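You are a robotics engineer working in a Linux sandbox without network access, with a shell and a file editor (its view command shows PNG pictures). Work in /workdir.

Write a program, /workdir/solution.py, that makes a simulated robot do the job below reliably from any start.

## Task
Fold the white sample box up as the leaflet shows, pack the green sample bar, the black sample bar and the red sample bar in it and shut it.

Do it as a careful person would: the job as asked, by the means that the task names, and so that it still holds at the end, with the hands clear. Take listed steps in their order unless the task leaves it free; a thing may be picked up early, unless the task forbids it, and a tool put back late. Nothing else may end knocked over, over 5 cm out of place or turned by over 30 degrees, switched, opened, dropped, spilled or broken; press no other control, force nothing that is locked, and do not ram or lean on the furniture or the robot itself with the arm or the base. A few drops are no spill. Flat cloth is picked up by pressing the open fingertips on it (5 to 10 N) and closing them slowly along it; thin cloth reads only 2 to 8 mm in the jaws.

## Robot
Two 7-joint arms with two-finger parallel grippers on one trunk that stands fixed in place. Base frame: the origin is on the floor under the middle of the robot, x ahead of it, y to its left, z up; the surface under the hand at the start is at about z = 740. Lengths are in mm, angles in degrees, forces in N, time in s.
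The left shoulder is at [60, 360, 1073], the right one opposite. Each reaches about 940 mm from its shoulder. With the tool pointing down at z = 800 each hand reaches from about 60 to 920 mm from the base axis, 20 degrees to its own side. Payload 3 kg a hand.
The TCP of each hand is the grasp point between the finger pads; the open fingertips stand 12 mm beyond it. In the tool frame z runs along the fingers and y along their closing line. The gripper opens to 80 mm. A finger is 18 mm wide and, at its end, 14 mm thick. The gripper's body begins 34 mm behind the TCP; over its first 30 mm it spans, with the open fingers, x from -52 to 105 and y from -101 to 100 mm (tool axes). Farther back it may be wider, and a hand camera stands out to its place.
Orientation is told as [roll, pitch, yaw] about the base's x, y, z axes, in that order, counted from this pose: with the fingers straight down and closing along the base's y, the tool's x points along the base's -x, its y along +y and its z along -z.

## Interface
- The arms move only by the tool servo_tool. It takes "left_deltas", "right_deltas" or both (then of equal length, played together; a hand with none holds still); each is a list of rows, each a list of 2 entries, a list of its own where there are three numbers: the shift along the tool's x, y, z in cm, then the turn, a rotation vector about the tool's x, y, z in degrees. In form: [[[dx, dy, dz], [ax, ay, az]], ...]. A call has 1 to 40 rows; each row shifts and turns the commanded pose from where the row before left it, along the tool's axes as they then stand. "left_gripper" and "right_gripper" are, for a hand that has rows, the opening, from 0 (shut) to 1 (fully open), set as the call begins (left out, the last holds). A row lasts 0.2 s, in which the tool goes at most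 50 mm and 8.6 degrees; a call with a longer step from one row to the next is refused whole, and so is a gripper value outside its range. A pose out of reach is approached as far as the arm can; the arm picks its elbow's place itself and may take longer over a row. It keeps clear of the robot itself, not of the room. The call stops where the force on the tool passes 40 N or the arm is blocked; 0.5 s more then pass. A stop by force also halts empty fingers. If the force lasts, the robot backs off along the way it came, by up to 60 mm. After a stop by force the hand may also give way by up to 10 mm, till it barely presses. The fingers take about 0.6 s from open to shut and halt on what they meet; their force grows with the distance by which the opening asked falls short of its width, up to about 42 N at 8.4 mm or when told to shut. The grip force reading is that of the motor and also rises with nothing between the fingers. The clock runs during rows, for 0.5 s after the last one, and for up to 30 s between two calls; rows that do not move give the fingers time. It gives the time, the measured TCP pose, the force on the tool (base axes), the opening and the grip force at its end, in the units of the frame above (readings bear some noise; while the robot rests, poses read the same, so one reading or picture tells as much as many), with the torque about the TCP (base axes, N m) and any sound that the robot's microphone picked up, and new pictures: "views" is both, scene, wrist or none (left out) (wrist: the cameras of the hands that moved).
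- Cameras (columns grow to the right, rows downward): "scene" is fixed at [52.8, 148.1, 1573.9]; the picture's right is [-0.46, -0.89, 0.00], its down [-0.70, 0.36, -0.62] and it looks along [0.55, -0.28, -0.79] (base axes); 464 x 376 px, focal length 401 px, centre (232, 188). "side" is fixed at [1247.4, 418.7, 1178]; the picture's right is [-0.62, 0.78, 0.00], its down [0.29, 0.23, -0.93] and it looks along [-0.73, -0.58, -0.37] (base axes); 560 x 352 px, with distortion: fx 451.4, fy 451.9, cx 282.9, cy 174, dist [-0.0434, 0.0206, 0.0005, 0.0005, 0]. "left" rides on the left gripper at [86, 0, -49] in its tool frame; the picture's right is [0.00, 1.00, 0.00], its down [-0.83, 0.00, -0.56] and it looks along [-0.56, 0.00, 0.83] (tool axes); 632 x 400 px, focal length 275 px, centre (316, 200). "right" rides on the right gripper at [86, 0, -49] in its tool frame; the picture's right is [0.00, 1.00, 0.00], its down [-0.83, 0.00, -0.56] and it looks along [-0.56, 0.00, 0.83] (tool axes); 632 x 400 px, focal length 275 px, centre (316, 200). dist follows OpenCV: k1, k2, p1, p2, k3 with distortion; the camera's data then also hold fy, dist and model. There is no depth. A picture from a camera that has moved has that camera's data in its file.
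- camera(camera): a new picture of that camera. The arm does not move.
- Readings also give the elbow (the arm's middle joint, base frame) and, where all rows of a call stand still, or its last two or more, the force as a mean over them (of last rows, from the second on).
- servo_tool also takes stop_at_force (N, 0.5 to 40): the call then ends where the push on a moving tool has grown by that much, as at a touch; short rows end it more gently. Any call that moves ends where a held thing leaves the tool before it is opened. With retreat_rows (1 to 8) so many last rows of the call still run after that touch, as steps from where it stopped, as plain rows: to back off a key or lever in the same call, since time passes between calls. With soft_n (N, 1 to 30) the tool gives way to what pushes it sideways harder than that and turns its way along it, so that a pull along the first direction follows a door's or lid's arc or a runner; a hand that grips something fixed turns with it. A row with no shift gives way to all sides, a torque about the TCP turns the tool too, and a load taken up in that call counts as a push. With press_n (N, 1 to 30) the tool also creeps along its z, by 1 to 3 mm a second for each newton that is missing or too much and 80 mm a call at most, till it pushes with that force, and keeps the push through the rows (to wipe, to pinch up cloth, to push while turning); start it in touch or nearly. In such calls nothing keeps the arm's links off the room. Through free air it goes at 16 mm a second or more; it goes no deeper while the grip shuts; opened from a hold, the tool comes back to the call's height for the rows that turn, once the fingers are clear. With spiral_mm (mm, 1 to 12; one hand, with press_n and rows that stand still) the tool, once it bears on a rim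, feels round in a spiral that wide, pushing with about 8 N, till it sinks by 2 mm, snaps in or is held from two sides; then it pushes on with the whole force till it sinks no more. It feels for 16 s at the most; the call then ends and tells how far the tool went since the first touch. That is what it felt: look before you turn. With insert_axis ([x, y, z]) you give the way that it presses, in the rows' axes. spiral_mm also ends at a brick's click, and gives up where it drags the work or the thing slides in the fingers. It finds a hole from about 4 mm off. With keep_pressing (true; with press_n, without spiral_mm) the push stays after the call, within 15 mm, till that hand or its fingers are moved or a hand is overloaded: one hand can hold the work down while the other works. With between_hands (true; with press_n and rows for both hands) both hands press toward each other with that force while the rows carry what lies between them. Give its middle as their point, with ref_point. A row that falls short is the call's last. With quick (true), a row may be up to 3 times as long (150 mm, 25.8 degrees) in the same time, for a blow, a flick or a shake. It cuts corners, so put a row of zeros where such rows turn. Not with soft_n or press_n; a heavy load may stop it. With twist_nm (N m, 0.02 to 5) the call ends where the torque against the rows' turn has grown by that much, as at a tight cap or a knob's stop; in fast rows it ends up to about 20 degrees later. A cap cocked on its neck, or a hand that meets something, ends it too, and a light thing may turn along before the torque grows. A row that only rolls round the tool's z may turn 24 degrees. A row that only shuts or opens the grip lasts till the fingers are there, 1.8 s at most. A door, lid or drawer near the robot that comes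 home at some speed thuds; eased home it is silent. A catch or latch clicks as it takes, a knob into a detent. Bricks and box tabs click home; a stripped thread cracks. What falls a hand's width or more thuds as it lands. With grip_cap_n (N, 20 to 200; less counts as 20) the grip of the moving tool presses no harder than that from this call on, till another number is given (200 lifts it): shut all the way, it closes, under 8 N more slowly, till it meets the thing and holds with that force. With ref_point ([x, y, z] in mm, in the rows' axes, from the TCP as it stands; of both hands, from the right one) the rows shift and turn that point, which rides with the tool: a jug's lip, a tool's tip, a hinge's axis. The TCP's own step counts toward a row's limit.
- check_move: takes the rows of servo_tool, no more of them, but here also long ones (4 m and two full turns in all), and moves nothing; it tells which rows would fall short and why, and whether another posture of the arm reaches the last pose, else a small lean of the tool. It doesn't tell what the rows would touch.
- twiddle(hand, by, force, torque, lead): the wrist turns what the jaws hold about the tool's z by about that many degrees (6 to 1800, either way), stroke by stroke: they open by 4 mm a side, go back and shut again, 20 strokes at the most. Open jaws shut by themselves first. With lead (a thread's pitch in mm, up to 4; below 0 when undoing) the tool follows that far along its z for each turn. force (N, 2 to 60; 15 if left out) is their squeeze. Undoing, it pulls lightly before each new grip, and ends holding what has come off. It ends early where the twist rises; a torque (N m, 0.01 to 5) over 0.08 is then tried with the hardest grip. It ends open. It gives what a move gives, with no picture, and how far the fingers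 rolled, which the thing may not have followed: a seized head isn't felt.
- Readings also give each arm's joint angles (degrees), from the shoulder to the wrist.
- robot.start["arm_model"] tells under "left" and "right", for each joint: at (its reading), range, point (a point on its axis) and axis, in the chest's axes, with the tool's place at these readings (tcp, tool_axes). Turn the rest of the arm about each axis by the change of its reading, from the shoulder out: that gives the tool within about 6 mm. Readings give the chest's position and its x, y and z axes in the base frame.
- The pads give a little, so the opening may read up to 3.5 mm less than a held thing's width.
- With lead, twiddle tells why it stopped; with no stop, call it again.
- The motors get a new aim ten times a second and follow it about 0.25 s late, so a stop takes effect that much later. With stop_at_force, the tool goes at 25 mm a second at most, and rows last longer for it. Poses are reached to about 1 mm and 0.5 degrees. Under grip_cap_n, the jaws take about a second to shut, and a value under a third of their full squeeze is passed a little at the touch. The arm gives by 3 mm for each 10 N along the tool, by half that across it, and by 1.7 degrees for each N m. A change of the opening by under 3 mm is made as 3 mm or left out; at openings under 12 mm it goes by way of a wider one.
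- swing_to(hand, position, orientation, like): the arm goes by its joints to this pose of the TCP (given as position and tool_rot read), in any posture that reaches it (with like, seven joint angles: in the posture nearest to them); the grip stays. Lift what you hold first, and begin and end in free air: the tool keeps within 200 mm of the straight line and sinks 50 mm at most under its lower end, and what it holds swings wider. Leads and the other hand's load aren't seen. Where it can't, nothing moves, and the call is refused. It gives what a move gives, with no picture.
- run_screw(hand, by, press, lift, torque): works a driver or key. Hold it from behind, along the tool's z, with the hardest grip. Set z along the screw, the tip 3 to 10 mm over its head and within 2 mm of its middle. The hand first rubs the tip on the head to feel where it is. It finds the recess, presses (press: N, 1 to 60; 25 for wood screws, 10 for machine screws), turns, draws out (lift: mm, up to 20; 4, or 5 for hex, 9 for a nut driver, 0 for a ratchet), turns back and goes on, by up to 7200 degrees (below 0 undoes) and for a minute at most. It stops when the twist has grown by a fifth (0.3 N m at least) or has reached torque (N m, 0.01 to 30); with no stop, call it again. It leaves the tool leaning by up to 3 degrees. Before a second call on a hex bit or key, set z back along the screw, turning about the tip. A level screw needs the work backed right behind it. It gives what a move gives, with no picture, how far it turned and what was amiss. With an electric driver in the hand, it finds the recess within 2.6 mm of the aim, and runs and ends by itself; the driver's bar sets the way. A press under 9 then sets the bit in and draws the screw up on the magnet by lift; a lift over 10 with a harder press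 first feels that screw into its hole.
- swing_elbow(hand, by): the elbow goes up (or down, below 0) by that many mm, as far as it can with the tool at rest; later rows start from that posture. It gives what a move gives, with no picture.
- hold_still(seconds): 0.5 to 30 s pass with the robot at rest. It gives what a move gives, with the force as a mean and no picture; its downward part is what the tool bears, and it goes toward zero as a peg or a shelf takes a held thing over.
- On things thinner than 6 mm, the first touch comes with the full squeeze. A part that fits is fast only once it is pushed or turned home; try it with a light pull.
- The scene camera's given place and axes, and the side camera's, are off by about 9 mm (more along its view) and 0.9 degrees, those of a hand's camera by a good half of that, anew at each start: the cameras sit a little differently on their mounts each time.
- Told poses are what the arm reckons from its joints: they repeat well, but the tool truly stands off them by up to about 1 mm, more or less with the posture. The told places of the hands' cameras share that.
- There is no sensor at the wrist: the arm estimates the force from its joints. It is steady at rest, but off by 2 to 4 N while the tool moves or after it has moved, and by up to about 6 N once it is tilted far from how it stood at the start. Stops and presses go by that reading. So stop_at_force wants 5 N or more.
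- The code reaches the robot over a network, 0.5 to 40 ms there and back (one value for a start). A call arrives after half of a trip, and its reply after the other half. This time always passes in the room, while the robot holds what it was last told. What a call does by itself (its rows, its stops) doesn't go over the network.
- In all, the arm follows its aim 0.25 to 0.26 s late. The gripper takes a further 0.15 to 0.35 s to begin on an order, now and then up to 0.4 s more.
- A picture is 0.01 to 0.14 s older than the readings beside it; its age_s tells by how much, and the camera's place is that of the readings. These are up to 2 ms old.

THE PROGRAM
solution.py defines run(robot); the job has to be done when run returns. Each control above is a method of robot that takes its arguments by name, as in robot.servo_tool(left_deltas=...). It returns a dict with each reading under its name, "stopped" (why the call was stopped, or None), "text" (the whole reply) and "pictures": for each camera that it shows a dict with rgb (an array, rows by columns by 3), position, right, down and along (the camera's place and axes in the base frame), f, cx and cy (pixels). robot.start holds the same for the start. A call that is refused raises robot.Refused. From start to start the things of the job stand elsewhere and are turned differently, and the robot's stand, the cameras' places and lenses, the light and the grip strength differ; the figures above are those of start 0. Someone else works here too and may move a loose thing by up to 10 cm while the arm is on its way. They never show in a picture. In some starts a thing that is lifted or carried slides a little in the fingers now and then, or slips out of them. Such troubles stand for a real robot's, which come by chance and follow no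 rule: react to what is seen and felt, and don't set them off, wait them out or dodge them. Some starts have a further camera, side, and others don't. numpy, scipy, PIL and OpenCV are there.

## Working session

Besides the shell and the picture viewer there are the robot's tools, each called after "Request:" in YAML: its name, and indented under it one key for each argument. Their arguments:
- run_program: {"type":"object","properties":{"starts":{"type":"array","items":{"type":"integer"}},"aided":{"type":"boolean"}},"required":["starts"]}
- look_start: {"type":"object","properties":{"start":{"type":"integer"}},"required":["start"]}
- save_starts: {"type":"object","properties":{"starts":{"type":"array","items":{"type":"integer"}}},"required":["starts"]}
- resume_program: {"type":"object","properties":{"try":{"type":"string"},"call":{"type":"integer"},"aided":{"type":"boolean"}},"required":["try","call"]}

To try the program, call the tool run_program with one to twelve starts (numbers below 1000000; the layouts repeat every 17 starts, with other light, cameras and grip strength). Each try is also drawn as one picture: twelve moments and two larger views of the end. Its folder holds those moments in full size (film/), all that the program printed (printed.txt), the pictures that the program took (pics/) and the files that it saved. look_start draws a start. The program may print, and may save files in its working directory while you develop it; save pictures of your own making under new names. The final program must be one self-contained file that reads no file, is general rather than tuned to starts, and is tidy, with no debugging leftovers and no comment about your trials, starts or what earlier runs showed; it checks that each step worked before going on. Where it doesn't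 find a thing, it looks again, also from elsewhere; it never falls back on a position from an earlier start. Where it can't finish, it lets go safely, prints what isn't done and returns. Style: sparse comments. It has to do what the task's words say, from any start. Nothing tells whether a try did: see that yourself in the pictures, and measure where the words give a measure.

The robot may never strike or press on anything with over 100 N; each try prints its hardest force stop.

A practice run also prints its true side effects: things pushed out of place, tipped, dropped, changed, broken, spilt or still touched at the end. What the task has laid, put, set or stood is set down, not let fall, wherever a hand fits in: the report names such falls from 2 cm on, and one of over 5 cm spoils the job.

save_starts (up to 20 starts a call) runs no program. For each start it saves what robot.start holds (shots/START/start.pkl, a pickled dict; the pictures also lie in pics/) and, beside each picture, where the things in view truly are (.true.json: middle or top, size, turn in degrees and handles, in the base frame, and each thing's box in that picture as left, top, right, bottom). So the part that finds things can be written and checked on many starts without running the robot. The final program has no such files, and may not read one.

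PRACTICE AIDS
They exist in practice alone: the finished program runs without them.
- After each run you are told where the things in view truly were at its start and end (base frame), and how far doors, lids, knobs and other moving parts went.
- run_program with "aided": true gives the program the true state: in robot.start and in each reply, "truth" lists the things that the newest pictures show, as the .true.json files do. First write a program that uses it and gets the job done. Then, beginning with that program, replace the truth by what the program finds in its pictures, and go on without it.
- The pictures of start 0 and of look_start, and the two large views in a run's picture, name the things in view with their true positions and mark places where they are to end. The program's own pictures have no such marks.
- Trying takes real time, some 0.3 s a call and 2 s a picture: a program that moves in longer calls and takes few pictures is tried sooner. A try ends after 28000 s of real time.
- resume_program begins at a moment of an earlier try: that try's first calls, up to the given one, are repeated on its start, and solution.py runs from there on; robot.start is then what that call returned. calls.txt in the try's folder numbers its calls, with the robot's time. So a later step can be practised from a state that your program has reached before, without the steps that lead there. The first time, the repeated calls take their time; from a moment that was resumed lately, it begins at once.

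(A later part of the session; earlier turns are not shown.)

```bash
cd /workdir && wc -l src/*.py && cat mk.py
```

```text
   241 src/a_base.py
   536 src/b_eyes.py
   760 src/c_job.py
   326 src/old_b_eyes.py
    16 src/x_back.py
    12 src/x_flap.py
     6 src/x_peek.py
     4 src/x_reach.py
     9 src/x_rock.py
    29 src/x_stiff.py
    11 src/x_top.py
   134 src/z_dev.py
    11 src/z_survey.py
  2095 total
"python mk.py [truth=box,bar] [resume=RUN:CALL] [stop=a,b] [verbose=a:1,b:2] [watch=bw,lid] | final"
import sys
o=dict(a.split('=') for a in sys.argv[1:] if '=' in a); L=lambda k:[x for x in o.get(k,'').split(',') if x]
src=''.join(open(f'/workdir/src/{f}.py').read() for f in ('a_base','b_eyes','c_job'))
if 'final' not in sys.argv:
    r=[(x.split(':')[0],int(x.split(':')[1])) for x in L('resume')]
    src+=open('/workdir/src/z_dev.py').read()+f"\nTRUTH={L('truth')}; RESUMES={r}; STOP={L('stop')}; VERBOSE={ {x.split(':')[0]:int(x.split(':')[1]) for x in L('verbose')} }\nWATCH=[p for p in HINGES if SHORT[p] in {L('watch')}]\n"
src+=f"TRIES={o['tries']}\n" if 'tries' in o else ''
src+=open(o['exp']).read() if 'exp' in o else ''
compile(src,'solution.py','exec'); open('/workdir/solution.py','w').write(src)
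```

```bash
cd /workdir && cat -n src/c_job.py | sed -n 1,380p
```

```text
     1	
     2	
     3	def on_lid(back, lid, r, depth=0.0):
     4	    """(u, z) of the point r along the lid and `depth` inside it, at these two hinge angles."""
     5	    (c0, s0), (c1, s1) = cs(back), cs(back + lid)
     6	    return -BASE_U - WALL * c0 - r * c1 + depth * s1, CARD / 2 + WALL * s0 + r * s1 + depth * c1
     7	
     8	
     9	def ramp(*keys, n=6):
    10	    """Rows of values running evenly from each key to the next."""
    11	    keys = np.array(keys, float)
    12	    return [a + (b - a) * (k + 1) / n for a, b in zip(keys, keys[1:]) for k in range(n)]
    13	
    14	
    15	def corner_drop(turn):
    16	    """How far the lowest corner of the shut fingertips lies under their middle."""
    17	    return np.abs(turn[2, :2]) @ (8, 13)
    18	
    19	
    20	def gap_to(points, frame, half):
    21	    """Distance of points on the table from a rectangle; below 0 inside it."""
    22	    d = np.abs((points - frame.xy) @ frame.axes[:2, :2]) - half
    23	    return np.linalg.norm(np.maximum(d, 0), axis=-1) + np.minimum(d.max(-1), 0)
    24	
    25	
    26	def outline(frame, half):
    27	    ring = [(a, b) for a in np.linspace(-1, 1, 7) for b in np.linspace(-1, 1, 7) if 1 in (abs(a), abs(b))]
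    28	    return frame.xy + (np.array(ring) * half) @ frame.axes[:2, :2].T
    29	
    30	
    31	class Job:
    32	    def __init__(self, robot):
    33	        self.arms = Arms(robot)
    34	        self.eyes = Eyes(robot)
    35	        self.box = None
    36	        self.seen = dict.fromkeys(HINGES, 0.0)
    37	        self.angle = dict(self.seen)
    38	        self.mishaps = []
    39	        self.bars = {}
    40	        self.crowded = set()
    41	        self.leaflets = []
    42	        self.left_edge = self.near_edge = None
    43	        self.pictures = []
    44	        self.locked = False
    45	        self.doing, self.attempt, self.refusals = 'finding the box', 0, 0
    46	
    47	    # Looking
    48	
    49	    def view(self, frame, u, v, z, yaw=90):
    50	        """Pictures from both hands, held side by side over the frame."""
    51	        arms = self.arms
    52	        poses = {h: frame.pose((u, v * h, z), rz(-yaw * h)) for h in HANDS}
    53	        try:
    54	            arms.move({h: [arms.raised(h, 110), poses[h]] for h in HANDS}, rest=1)
    55	        except Blocked:
    56	            self.let_go()
    57	        for h in HANDS:
    58	            arms.straighten(h, poses[h])
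    59	        arms.sync()
    60	        return [self.eyes.picture(h) for h in HANDS]
    61	
    62	    def overview(self, x=520):
    63	        return self.view(Frame(x, -90), 0, 205, 380)
    64	
    65	    def survey(self):
    66	        self.arms.move({h: [self.arms.raised(h, 380)] for h in HANDS}, grip=0)
    67	        for x in (520, 580, 460):
    68	            pictures = self.overview(x)
    69	            places = grid(range(380, 780, 20), range(-400, 200, 20))
    70	            self.box = self.eyes.find_box(pictures, self.angle, places, range(-90, 91, 8))
    71	            over = Frame(520, self.box.xy[1])
    72	            pictures += self.view(over, 120, 150, 330, 180) + self.view(over, -120, 150, 330, 0)
    73	            self.box = self.eyes.calibrate(pictures, self.box)
    74	            self.left_edge, self.near_edge = self.eyes.table_edges(pictures)
    75	            if None not in (self.box, self.left_edge, self.near_edge):
    76	                self.scan_bars()
    77	                return
    78	        raise Stuck('the flat box and the edges of the table were not found')
    79	
    80	    def look(self, doubt=False):
    81	        """Finds the box and reads its hinge angles. Doubt or a surprise gets a second view."""
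    82	        fixed = LOCKED if self.locked else ('top', 'inner') if self.arms.clicks >= 2 else ()
    83	        loose = [part for part in HINGES if part not in fixed]
    84	        packed = [bar for bar in self.bars.values() if self.in_box(bar)]
    85	        likely = [self.angle, self.seen] + [{**self.seen, **change} for change in self.mishaps]
    86	        self.pictures, self.mishaps = [], []
    87	        for attempt in range(4):
    88	            u, z = ((-50, 280), (50, 380))[attempt % 2]
    89	            new = self.view(Frame(*self.box.xy), u, 135, z) if attempt < 2 else self.overview(440 + 40 * attempt)
    90	            self.pictures = self.pictures[-2:] + new
    91	            if attempt == 0 and (doubt or self.angle['lid'] > 50):
    92	                continue
    93	            found = self.eyes.read_box(self.pictures, self.box, likely, loose, packed)
    94	            if found and (attempt or differ(found[1], self.angle) < 20):
    95	                self.box, self.seen = found
    96	                self.angle = dict(self.seen)
    97	                return
    98	        raise Stuck('the box is lost from sight')
    99	
   100	    def note_bar(self, pictures, name, places=None):
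   101	        """Finds a bar at one of the places, or else round where it was last seen; forgets it if it isn't there."""
   102	        known = self.bars.pop(name, None)
   103	        if places is None:
   104	            places = known.xy + grid(around(0, 120, 5), around(0, 120, 5))
   105	        bar = self.eyes.find_bar(pictures, name, places, known)
   106	        if bar is not None:
   107	            self.bars[name] = bar
   108	        return bar
   109	
   110	    def scan_bars(self, x=660):
   111	        pictures = self.view(Frame(x, self.left_edge - 230), 0, 150, 380, 0)
   112	        for name in SLOTS:
   113	            if name not in self.bars or any(picture.shows(self.bars[name]) for picture in pictures):
   114	                self.note_bar(pictures + self.pictures, name, grid(range(350, 1050, 6), range(-560, self.left_edge, 6)))
   115	        return pictures
   116	
   117	    # Steps
   118	
   119	    def work(self):
   120	        self.survey()
   121	        self.look()
   122	        for s in HANDS:
   123	            self.step('folding up a side', self.past(('side', s), 62), lambda: self.fold_side(s), self.first_place)
   124	        for f in (-1, 1):
   125	            for s in HANDS:
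   126	                self.step('turning in an ear', self.past(('ear', s, f), 62), lambda: self.fold_ear(s, f),
   127	                          self.first_place)
   128	        self.step('rolling over the front wall', self.is_locked, self.fold_front, self.front_place)
   129	        self.locked = True
   130	        self.angle.update(LOCKED)
   131	        for s in HANDS:
   132	            self.step('creasing a back ear', self.past(('ear', s, -1), 85), lambda: self.tuck_ear(s), self.lid_place)
   133	        self.step('folding up the flap', self.past('flap', 85), self.fold_flap, self.lid_place)
   134	        for s in HANDS:
   135	            self.step('folding up a wing', self.past(('wing', s), 38), lambda: self.fold_wing(s), self.lid_place)
   136	        self.step('raising the back wall', self.past('back', 28), self.raise_back, self.lid_place)
   137	        self.leaflets = self.eyes.find_leaflets(self.scan_bars())
   138	        self.look()
   139	        for name in SLOTS:
   140	            self.step(f'packing the {name} bar', lambda: self.packed(name), lambda: self.pack(name),
   141	                      self.last_place, tries=10)
   142	        self.step('shutting the lid', self.is_shut, self.shut, self.last_place)
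   143	
   144	    def past(self, part, angle):
   145	        return lambda: self.angle[part] > angle
   146	
   147	    def step(self, name, done, act, place, tries=6):
   148	        """Repeats an action, with the box at its place, till a look shows that it has worked."""
   149	        self.doing, self.attempt, self.refusals, moves = name, 0, 0, 0
   150	        while not done():
   151	            if self.attempt == tries or moves == 8:
   152	                raise Stuck('it did not work after several tries')
   153	            try:
   154	                if self.astray(place()):
   155	                    moves += 1
   156	                    (self.shift if self.locked else self.drag)(place())
   157	                else:
   158	                    self.attempt += 1
   159	                    act()
   160	            except (Blocked, self.arms.robot.Refused) as why:
   161	                print(f'{name}: {why}')
   162	                self.refusals += 'out of reach' in str(why)
   163	                self.let_go()
   164	                self.look(doubt=True)
   165	            else:
   166	                self.look()
   167	
   168	    def let_go(self):
   169	        arms, clear = self.arms, 200 if self.locked else 105
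   170	        for h in HANDS:
   171	            try:
   172	                width = float(arms.read(h, 'grip_width'))
   173	                if width > 1:
   174	                    arms.grip(h, 80 if width > 8 and not self.locked else min(width + 10, 80))
   175	                if arms.tip(h)[2] < TABLE + clear:
   176	                    back = shifted(arms.aim[h], -50 * arms.aim[h][1][:, 2])
   177	                    arms.go(h, shifted(arms.aim[h], 8 * UP), back, step=10)
   178	                    arms.go(h, arms.raised(h, clear), step=25)
   179	            except (Blocked, arms.robot.Refused):
   180	                arms.sync()
   181	
   182	    # Where the box is worked on: at the table's left edge, far from the leaflet and short of the bars
   183	
   184	    def place(self, x, room):
   185	        nearest = min((outline(bar, BAR[:2] / 2)[:, 0].min() for bar in self.bars.values()
   186	                       if gap_to(bar.xy, self.box, (BASE_U, BASE_V)) > 0), default=np.inf)
   187	        return Frame(np.clip(nearest - room, x - 40, x), self.left_edge - 92)
   188	
   189	    def first_place(self):
   190	        return self.place(500, 210)
   191	
   192	    def front_place(self):
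   193	        return self.first_place() if self.angle['front'] < 12 else self.box
   194	
   195	    def lid_place(self):
   196	        # The flap's edge must lie well on the table or well beyond it, for a finger to catch it.
   197	        length = BASE_U + WALL + LID + FLAP
   198	        on, off = self.near_edge + length + 36, self.near_edge + length - 18
   199	        return self.place(max(on, 575) if on < 600 else min(off, 575), 115)
   200	
   201	    def last_place(self):
   202	        return Frame(545, self.left_edge - 92) if self.angle['lid'] < 50 else self.box
   203	
   204	    def astray(self, place):
   205	        return np.linalg.norm(self.box.xy - place.xy) > 11 or abs(self.box.yaw - place.yaw) > 3.5
   206	
   207	    def slide_box(self, place, poses):
   208	        """Moves the hands that hold the box as one with it; `poses` gives them for a box frame."""
   209	        n = int(max(np.linalg.norm(place.xy - self.box.xy) / 12, abs(wrap(place.yaw - self.box.yaw)) / 2.5)) + 1
   210	        rows = [poses(self.box.toward(place, (k + 1) / n)) for k in range(n)]
   211	        self.arms.move({h: [row[h] for row in rows] for h in rows[0]}, rest=2)
   212	        self.box = place
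   213	
   214	    def drag(self, place):
   215	        """Slides the blank under two fingertips, one behind the other."""
   216	        def strain(spots):
   217	            cost = 0
   218	            for box in (self.box, place):
   219	                at = {h: box.world((*spots[h], 0))[:2] for h in HANDS}
   220	                far = np.array([np.linalg.norm(at[h] - shoulder(h)) for h in HANDS])
   221	                cost += (3 * np.maximum(far - 760, 0) + 0.3 * np.maximum(470 - far, 0)).sum()
   222	                cost += 3 * max(at[-1][1] - at[1][1], 0)
   223	                cost += 3 * sum(max(self.near_edge + 30 - x, 0) for x, _ in at.values())
   224	            return cost
   225	
   226	        def poses(box, z):
   227	            return {h: box.pose((*spots[h], z), sideways(h, 10)) for h in HANDS}
   228	
   229	        arms = self.arms
   230	        options = [{f: (u, 12 * f + 8), -f: (u - 225, 8 - 12 * f)} for f in HANDS for u in (30, 110)]
   231	        spots = sorted(options, key=strain)[self.refusals % len(options)]
   232	        arms.move({h: [pose] for h, pose in poses(self.box, 70).items()}, grip=0)
   233	        arms.move({h: [pose] for h, pose in poses(self.box, 9).items()}, guard=12)
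   234	        if arms.lean(dict.fromkeys(HANDS, -UP), 10, 7, 16) is None:
   235	            raise Blocked('no card under the fingers')
   236	        held = {h: (self.box.local(p), self.box.axes.T @ axes) for h, (p, axes) in arms.aim.items()}
   237	        self.slide_box(place, lambda box: {h: (box.world(p), box.axes @ axes) for h, (p, axes) in held.items()})
   238	
   239	    def pinch_front(self, h, v=0, lean=0):
   240	        def pose(box, z=18):
   241	            return box.pose((BASE_U - 3.2, v, z), sideways(h, lean))
   242	
   243	        self.arms.go(h, pose(self.box, 100), pose(self.box, 58), grip=34, step=30)
   244	        self.arms.go(h, pose(self.box), guard=12)
   245	        if not 7 < self.arms.grip(h, 5, 5) < 16:
   246	            raise Blocked('the front wall is not between the fingers')
   247	        return pose
   248	
   249	    def unpinch(self, h, pose):
   250	        self.arms.grip(h, 34, 3)
   251	        self.arms.go(h, pose(self.box, 110), grip=34, step=25)
   252	
   253	    def shift(self, place):
   254	        h = 1 if self.box.xy[1] > 0 else -1
   255	        pose = self.pinch_front(h)
   256	        self.slide_box(place, lambda box: {h: pose(box)})
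   257	        self.unpinch(h, pose)
   258	
   259	    # Folding
   260	
   261	    def hold_down(self, h, u, v, turn, force, other):
   262	        """Pins the card with shut fingers while the other hand waits at the pose `other`."""
   263	        arms = self.arms
   264	        z = CARD + corner_drop(turn)
   265	        arms.move({h: [self.box.pose((u, v + 25 * h, 105), turn)], -h: [other]}, grip=0)
   266	        arms.go(h, self.box.pose((u, v, 60), turn), self.box.pose((u, v, z + 5), turn), guard=14)
   267	        if arms.lean({h: -UP}, force + 2 * min(self.attempt - 1, 2), 7, 26) is None:
   268	            raise Blocked('no card under the fingers')
   269	
   270	    def lift_edge(self, h, hinge, heading, length, turn, angle, holder):
   271	        """Catches a panel's free edge with the outside of the shut fingers.
   272	
   273	        Returns a function that gives the hand's pose for the panel's angle.
   274	        """
   275	        arms, out = self.arms, rz(heading)[:, 0]
   276	
   277	        def pose(a, r, lift=0):
   278	            c, s = cs(a)
   279	            return self.box.pose(vec(*hinge, CARD / 2) + out * (r * c + 14) + UP * (r * s - 2 * max(c, 0) + lift), turn)
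   280	
   281	        def beside(lift):
   282	            c, s = cs(angle)
   283	            at_edge = pose(angle, length - 10, lift - min((length - 10) * s, 5))
   284	            return shifted(at_edge, self.box.axes @ out * (10 * c + 6))
   285	
   286	        self.hold_down(-h, *holder, beside(95))
   287	        arms.go(h, beside(45))
   288	        arms.go(h, beside(5), guard=12)
   289	        free = arms.read(h, 'ft_force')[2]
   290	        arms.go(h, beside(-0.7), step=0.8, rest=1)
   291	        # A finger that slides on the table judders, so it is set just clear of where it has felt it.
   292	        floor, lift = arms.tip(h)[2], np.interp(arms.read(h, 'ft_force')[2] - free, (0, 1, 8), (0.3, 1.2, 3))
   293	        # An arm that pulls toward its body rises a little, so that push is aimed downward.
   294	        inward = -self.box.axes @ out - 0.17 * max(out[0], 0) * UP
   295	        arms.go(h, beside(lift + 2), beside(lift - 0.7), shifted(beside(lift - 0.7), 4 * inward), step=1.4, rest=1)
   296	        high = arms.tip(h)[2] - floor - 0.3
   297	        if high > 0.4:
   298	            arms.go(h, shifted(arms.aim[h], -high * UP), step=0.8, rest=1)
   299	        gone = arms.lean({h: inward}, 12 + 2 * min(self.attempt, 2), 3, 24 if angle < 15 else 12)
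   300	        if gone is None and angle < 15:
   301	            raise Blocked('the edge was missed')
   302	        first = length + 2 - gone if angle < 15 else length - 10
   303	        return lambda a: pose(a, np.interp(a, (50, 85), (first, length - 10)))
   304	
   305	    def start_angle(self, part):
   306	        return self.angle[part] if self.angle[part] > 6 else 0
   307	
   308	    def fold_over(self, h, part, hinge, length, holder, top, hold):
   309	        angle = self.start_angle(part)
   310	        pose = self.lift_edge(h, hinge, 90 * h, length, np.eye(3), angle, holder)
   311	        self.arms.go(h, *[pose(a) for a in np.linspace(angle, top, int((top - angle) / 5) + 2)[1:]], rest=2)
   312	        if hold:
   313	            self.arms.wait(hold)
   314	        away = shifted(pose(0.45 * top), self.box.axes @ vec(0, 22 * h, 8))
   315	        self.arms.go(h, *[pose(a) for a in np.linspace(top, 0.55 * top, 6)], away, shifted(away, 70 * UP))
   316	        self.angle[part] = 0.56 * top
   317	
   318	    def fold_side(self, s):
   319	        # Card springs back to under 0.6 of its deepest fold, so creases are overbent and held.
   320	        self.fold_over(s, ('side', s), (35, s * (BASE_V - 0.5)), WALL, (-35, -s * 44, sideways(-s, 12), 22), 142, 5)
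   321	
   322	    def lid_holder(self, h, u, v, yaw, roll, lean):
   323	        return u, -h * v, rz(-h * yaw) @ ry(-roll) @ sideways(h, lean), 22
   324	
   325	    def fold_wing(self, s):
   326	        # The wings are left springy: their rubbing on the sides is what keeps the lid shut.
   327	        self.fold_over(s, ('wing', s), (-205, s * LID_V), WING, self.lid_holder(-s, -167, -43, 38, -12, 19),
   328	                       92 + 6 * self.attempt, 0)
   329	
   330	    def fold_flap(self):
   331	        arms, angle, top, h = self.arms, self.start_angle('flap'), 172, 1 if self.box.xy[1] < 25 else -1
   332	        hinge, out, r = vec(-BASE_U - WALL - LID, 15 * h, CARD / 2), vec(-1, 0, 0), FLAP - 10
   333	
   334	        def spun(t):
   335	            c, s = cs(t)
   336	            return self.box.pose(hinge + out * (2 + 14 * c + 8 * s) + UP * (r - 4), ry(-t / 9) @ rz(h * (t - 90)))
   337	
   338	        def over(a):
   339	            c, s = cs(a)
   340	            return self.box.pose(hinge + (r - 2) * (out * c + UP * s) + 9 * (out * s - UP * c), ry(-10), (0, 0, 3))
   341	
   342	        pose = self.lift_edge(h, hinge[:2], 180, FLAP, rz(-90 * h), angle, self.lid_holder(-h, -170, -42, 47, 13, 21))
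   343	        arms.go(h, *[pose(a) for a in np.linspace(angle, 85, 18)[1:]], *[spun(t) for t in range(0, 91, 15)],
   344	                *[over(a) for a in np.linspace(95, top, 16)], rest=2)
   345	        arms.wait(5)
   346	        arms.go(h, *[over(a) for a in np.linspace(top, 90, 7)], shifted(over(90), 80 * UP))
   347	        self.angle['flap'] = 0.58 * top
   348	
   349	    def fold_ear(self, s, f):
   350	        """Turns an ear in with the fingers loosely astride it; f is 1 at the front, -1 at the back."""
   351	        arms, side, start = self.arms, self.angle['side', s], self.start_angle(('ear', s, f))
   352	
   353	        def pose(a, z=27, wall=86):
   354	            lean, (c, n), d = rx(-s * (90 - wall)), cs(a), 39 + 2 * f
   355	            point = vec(f * 74, s * BASE_V, CARD / 2) + lean @ vec(f * c * d, -s * n * d, z)
   356	            return self.box.pose(point, lean @ rz(-s * f * a - (0 if f > 0 else 180 * s)))
   357	
   358	        holder = (-180, -s * 8, ry(6) @ sideways(-s, 8)) if f > 0 else (150, -s * 20, rz(s * 20) @ sideways(-s, 12))
   359	        self.hold_down(-s, *holder, 12, pose(start, 110))
   360	        arms.go(s, pose(start, 55, side), grip=26, rest=2)
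   361	        arms.go(s, pose(start, 27, side), guard=12)
   362	        arms.go(s, pose(start), grip=6, rest=4)
   363	        self.angle['ear', s, f] = 80
   364	        arms.go(s, *[pose(a) for a in np.arange(start + 5, 146, 5)], guard=15)
   365	        arms.wait(5)
   366	        arms.go(s, *[pose(a) for a in range(138, 80, -7)], pose(85, 90), grip=14)
   367	
   368	    def tuck_ear(self, s):
   369	        """Overbends a back ear till it rests square and no longer stands in the back wall's way."""
   370	        def pose(a, z=40, back=0):
   371	            c, n = cs(a)
   372	            return self.box.pose((-74 - 34 * c - 1.5 * n - back, s * (BASE_V - 34 * n + 1.5 * c - 9), z),
   373	                                 sideways(s, 13), (0, 14 * s, -4))
   374	
   375	        arms, start, top = self.arms, min(self.angle['ear', s, -1], 80), 155 + 3 * self.attempt
   376	        arms.go(s, self.box.pose((-140, 130 * s, 150), sideways(s, 13)), grip=0)
   377	        held = self.pinch_front(-s, -55 * s, 20)
   378	        arms.go(s, pose(start, 105, 8), pose(start, 70, 8), step=25)
   379	        arms.go(s, pose(start, 40, 8), guard=12)
   380	        arms.go(s, *[pose(a) for a in np.linspace(start, top, 14)], rest=2)
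```

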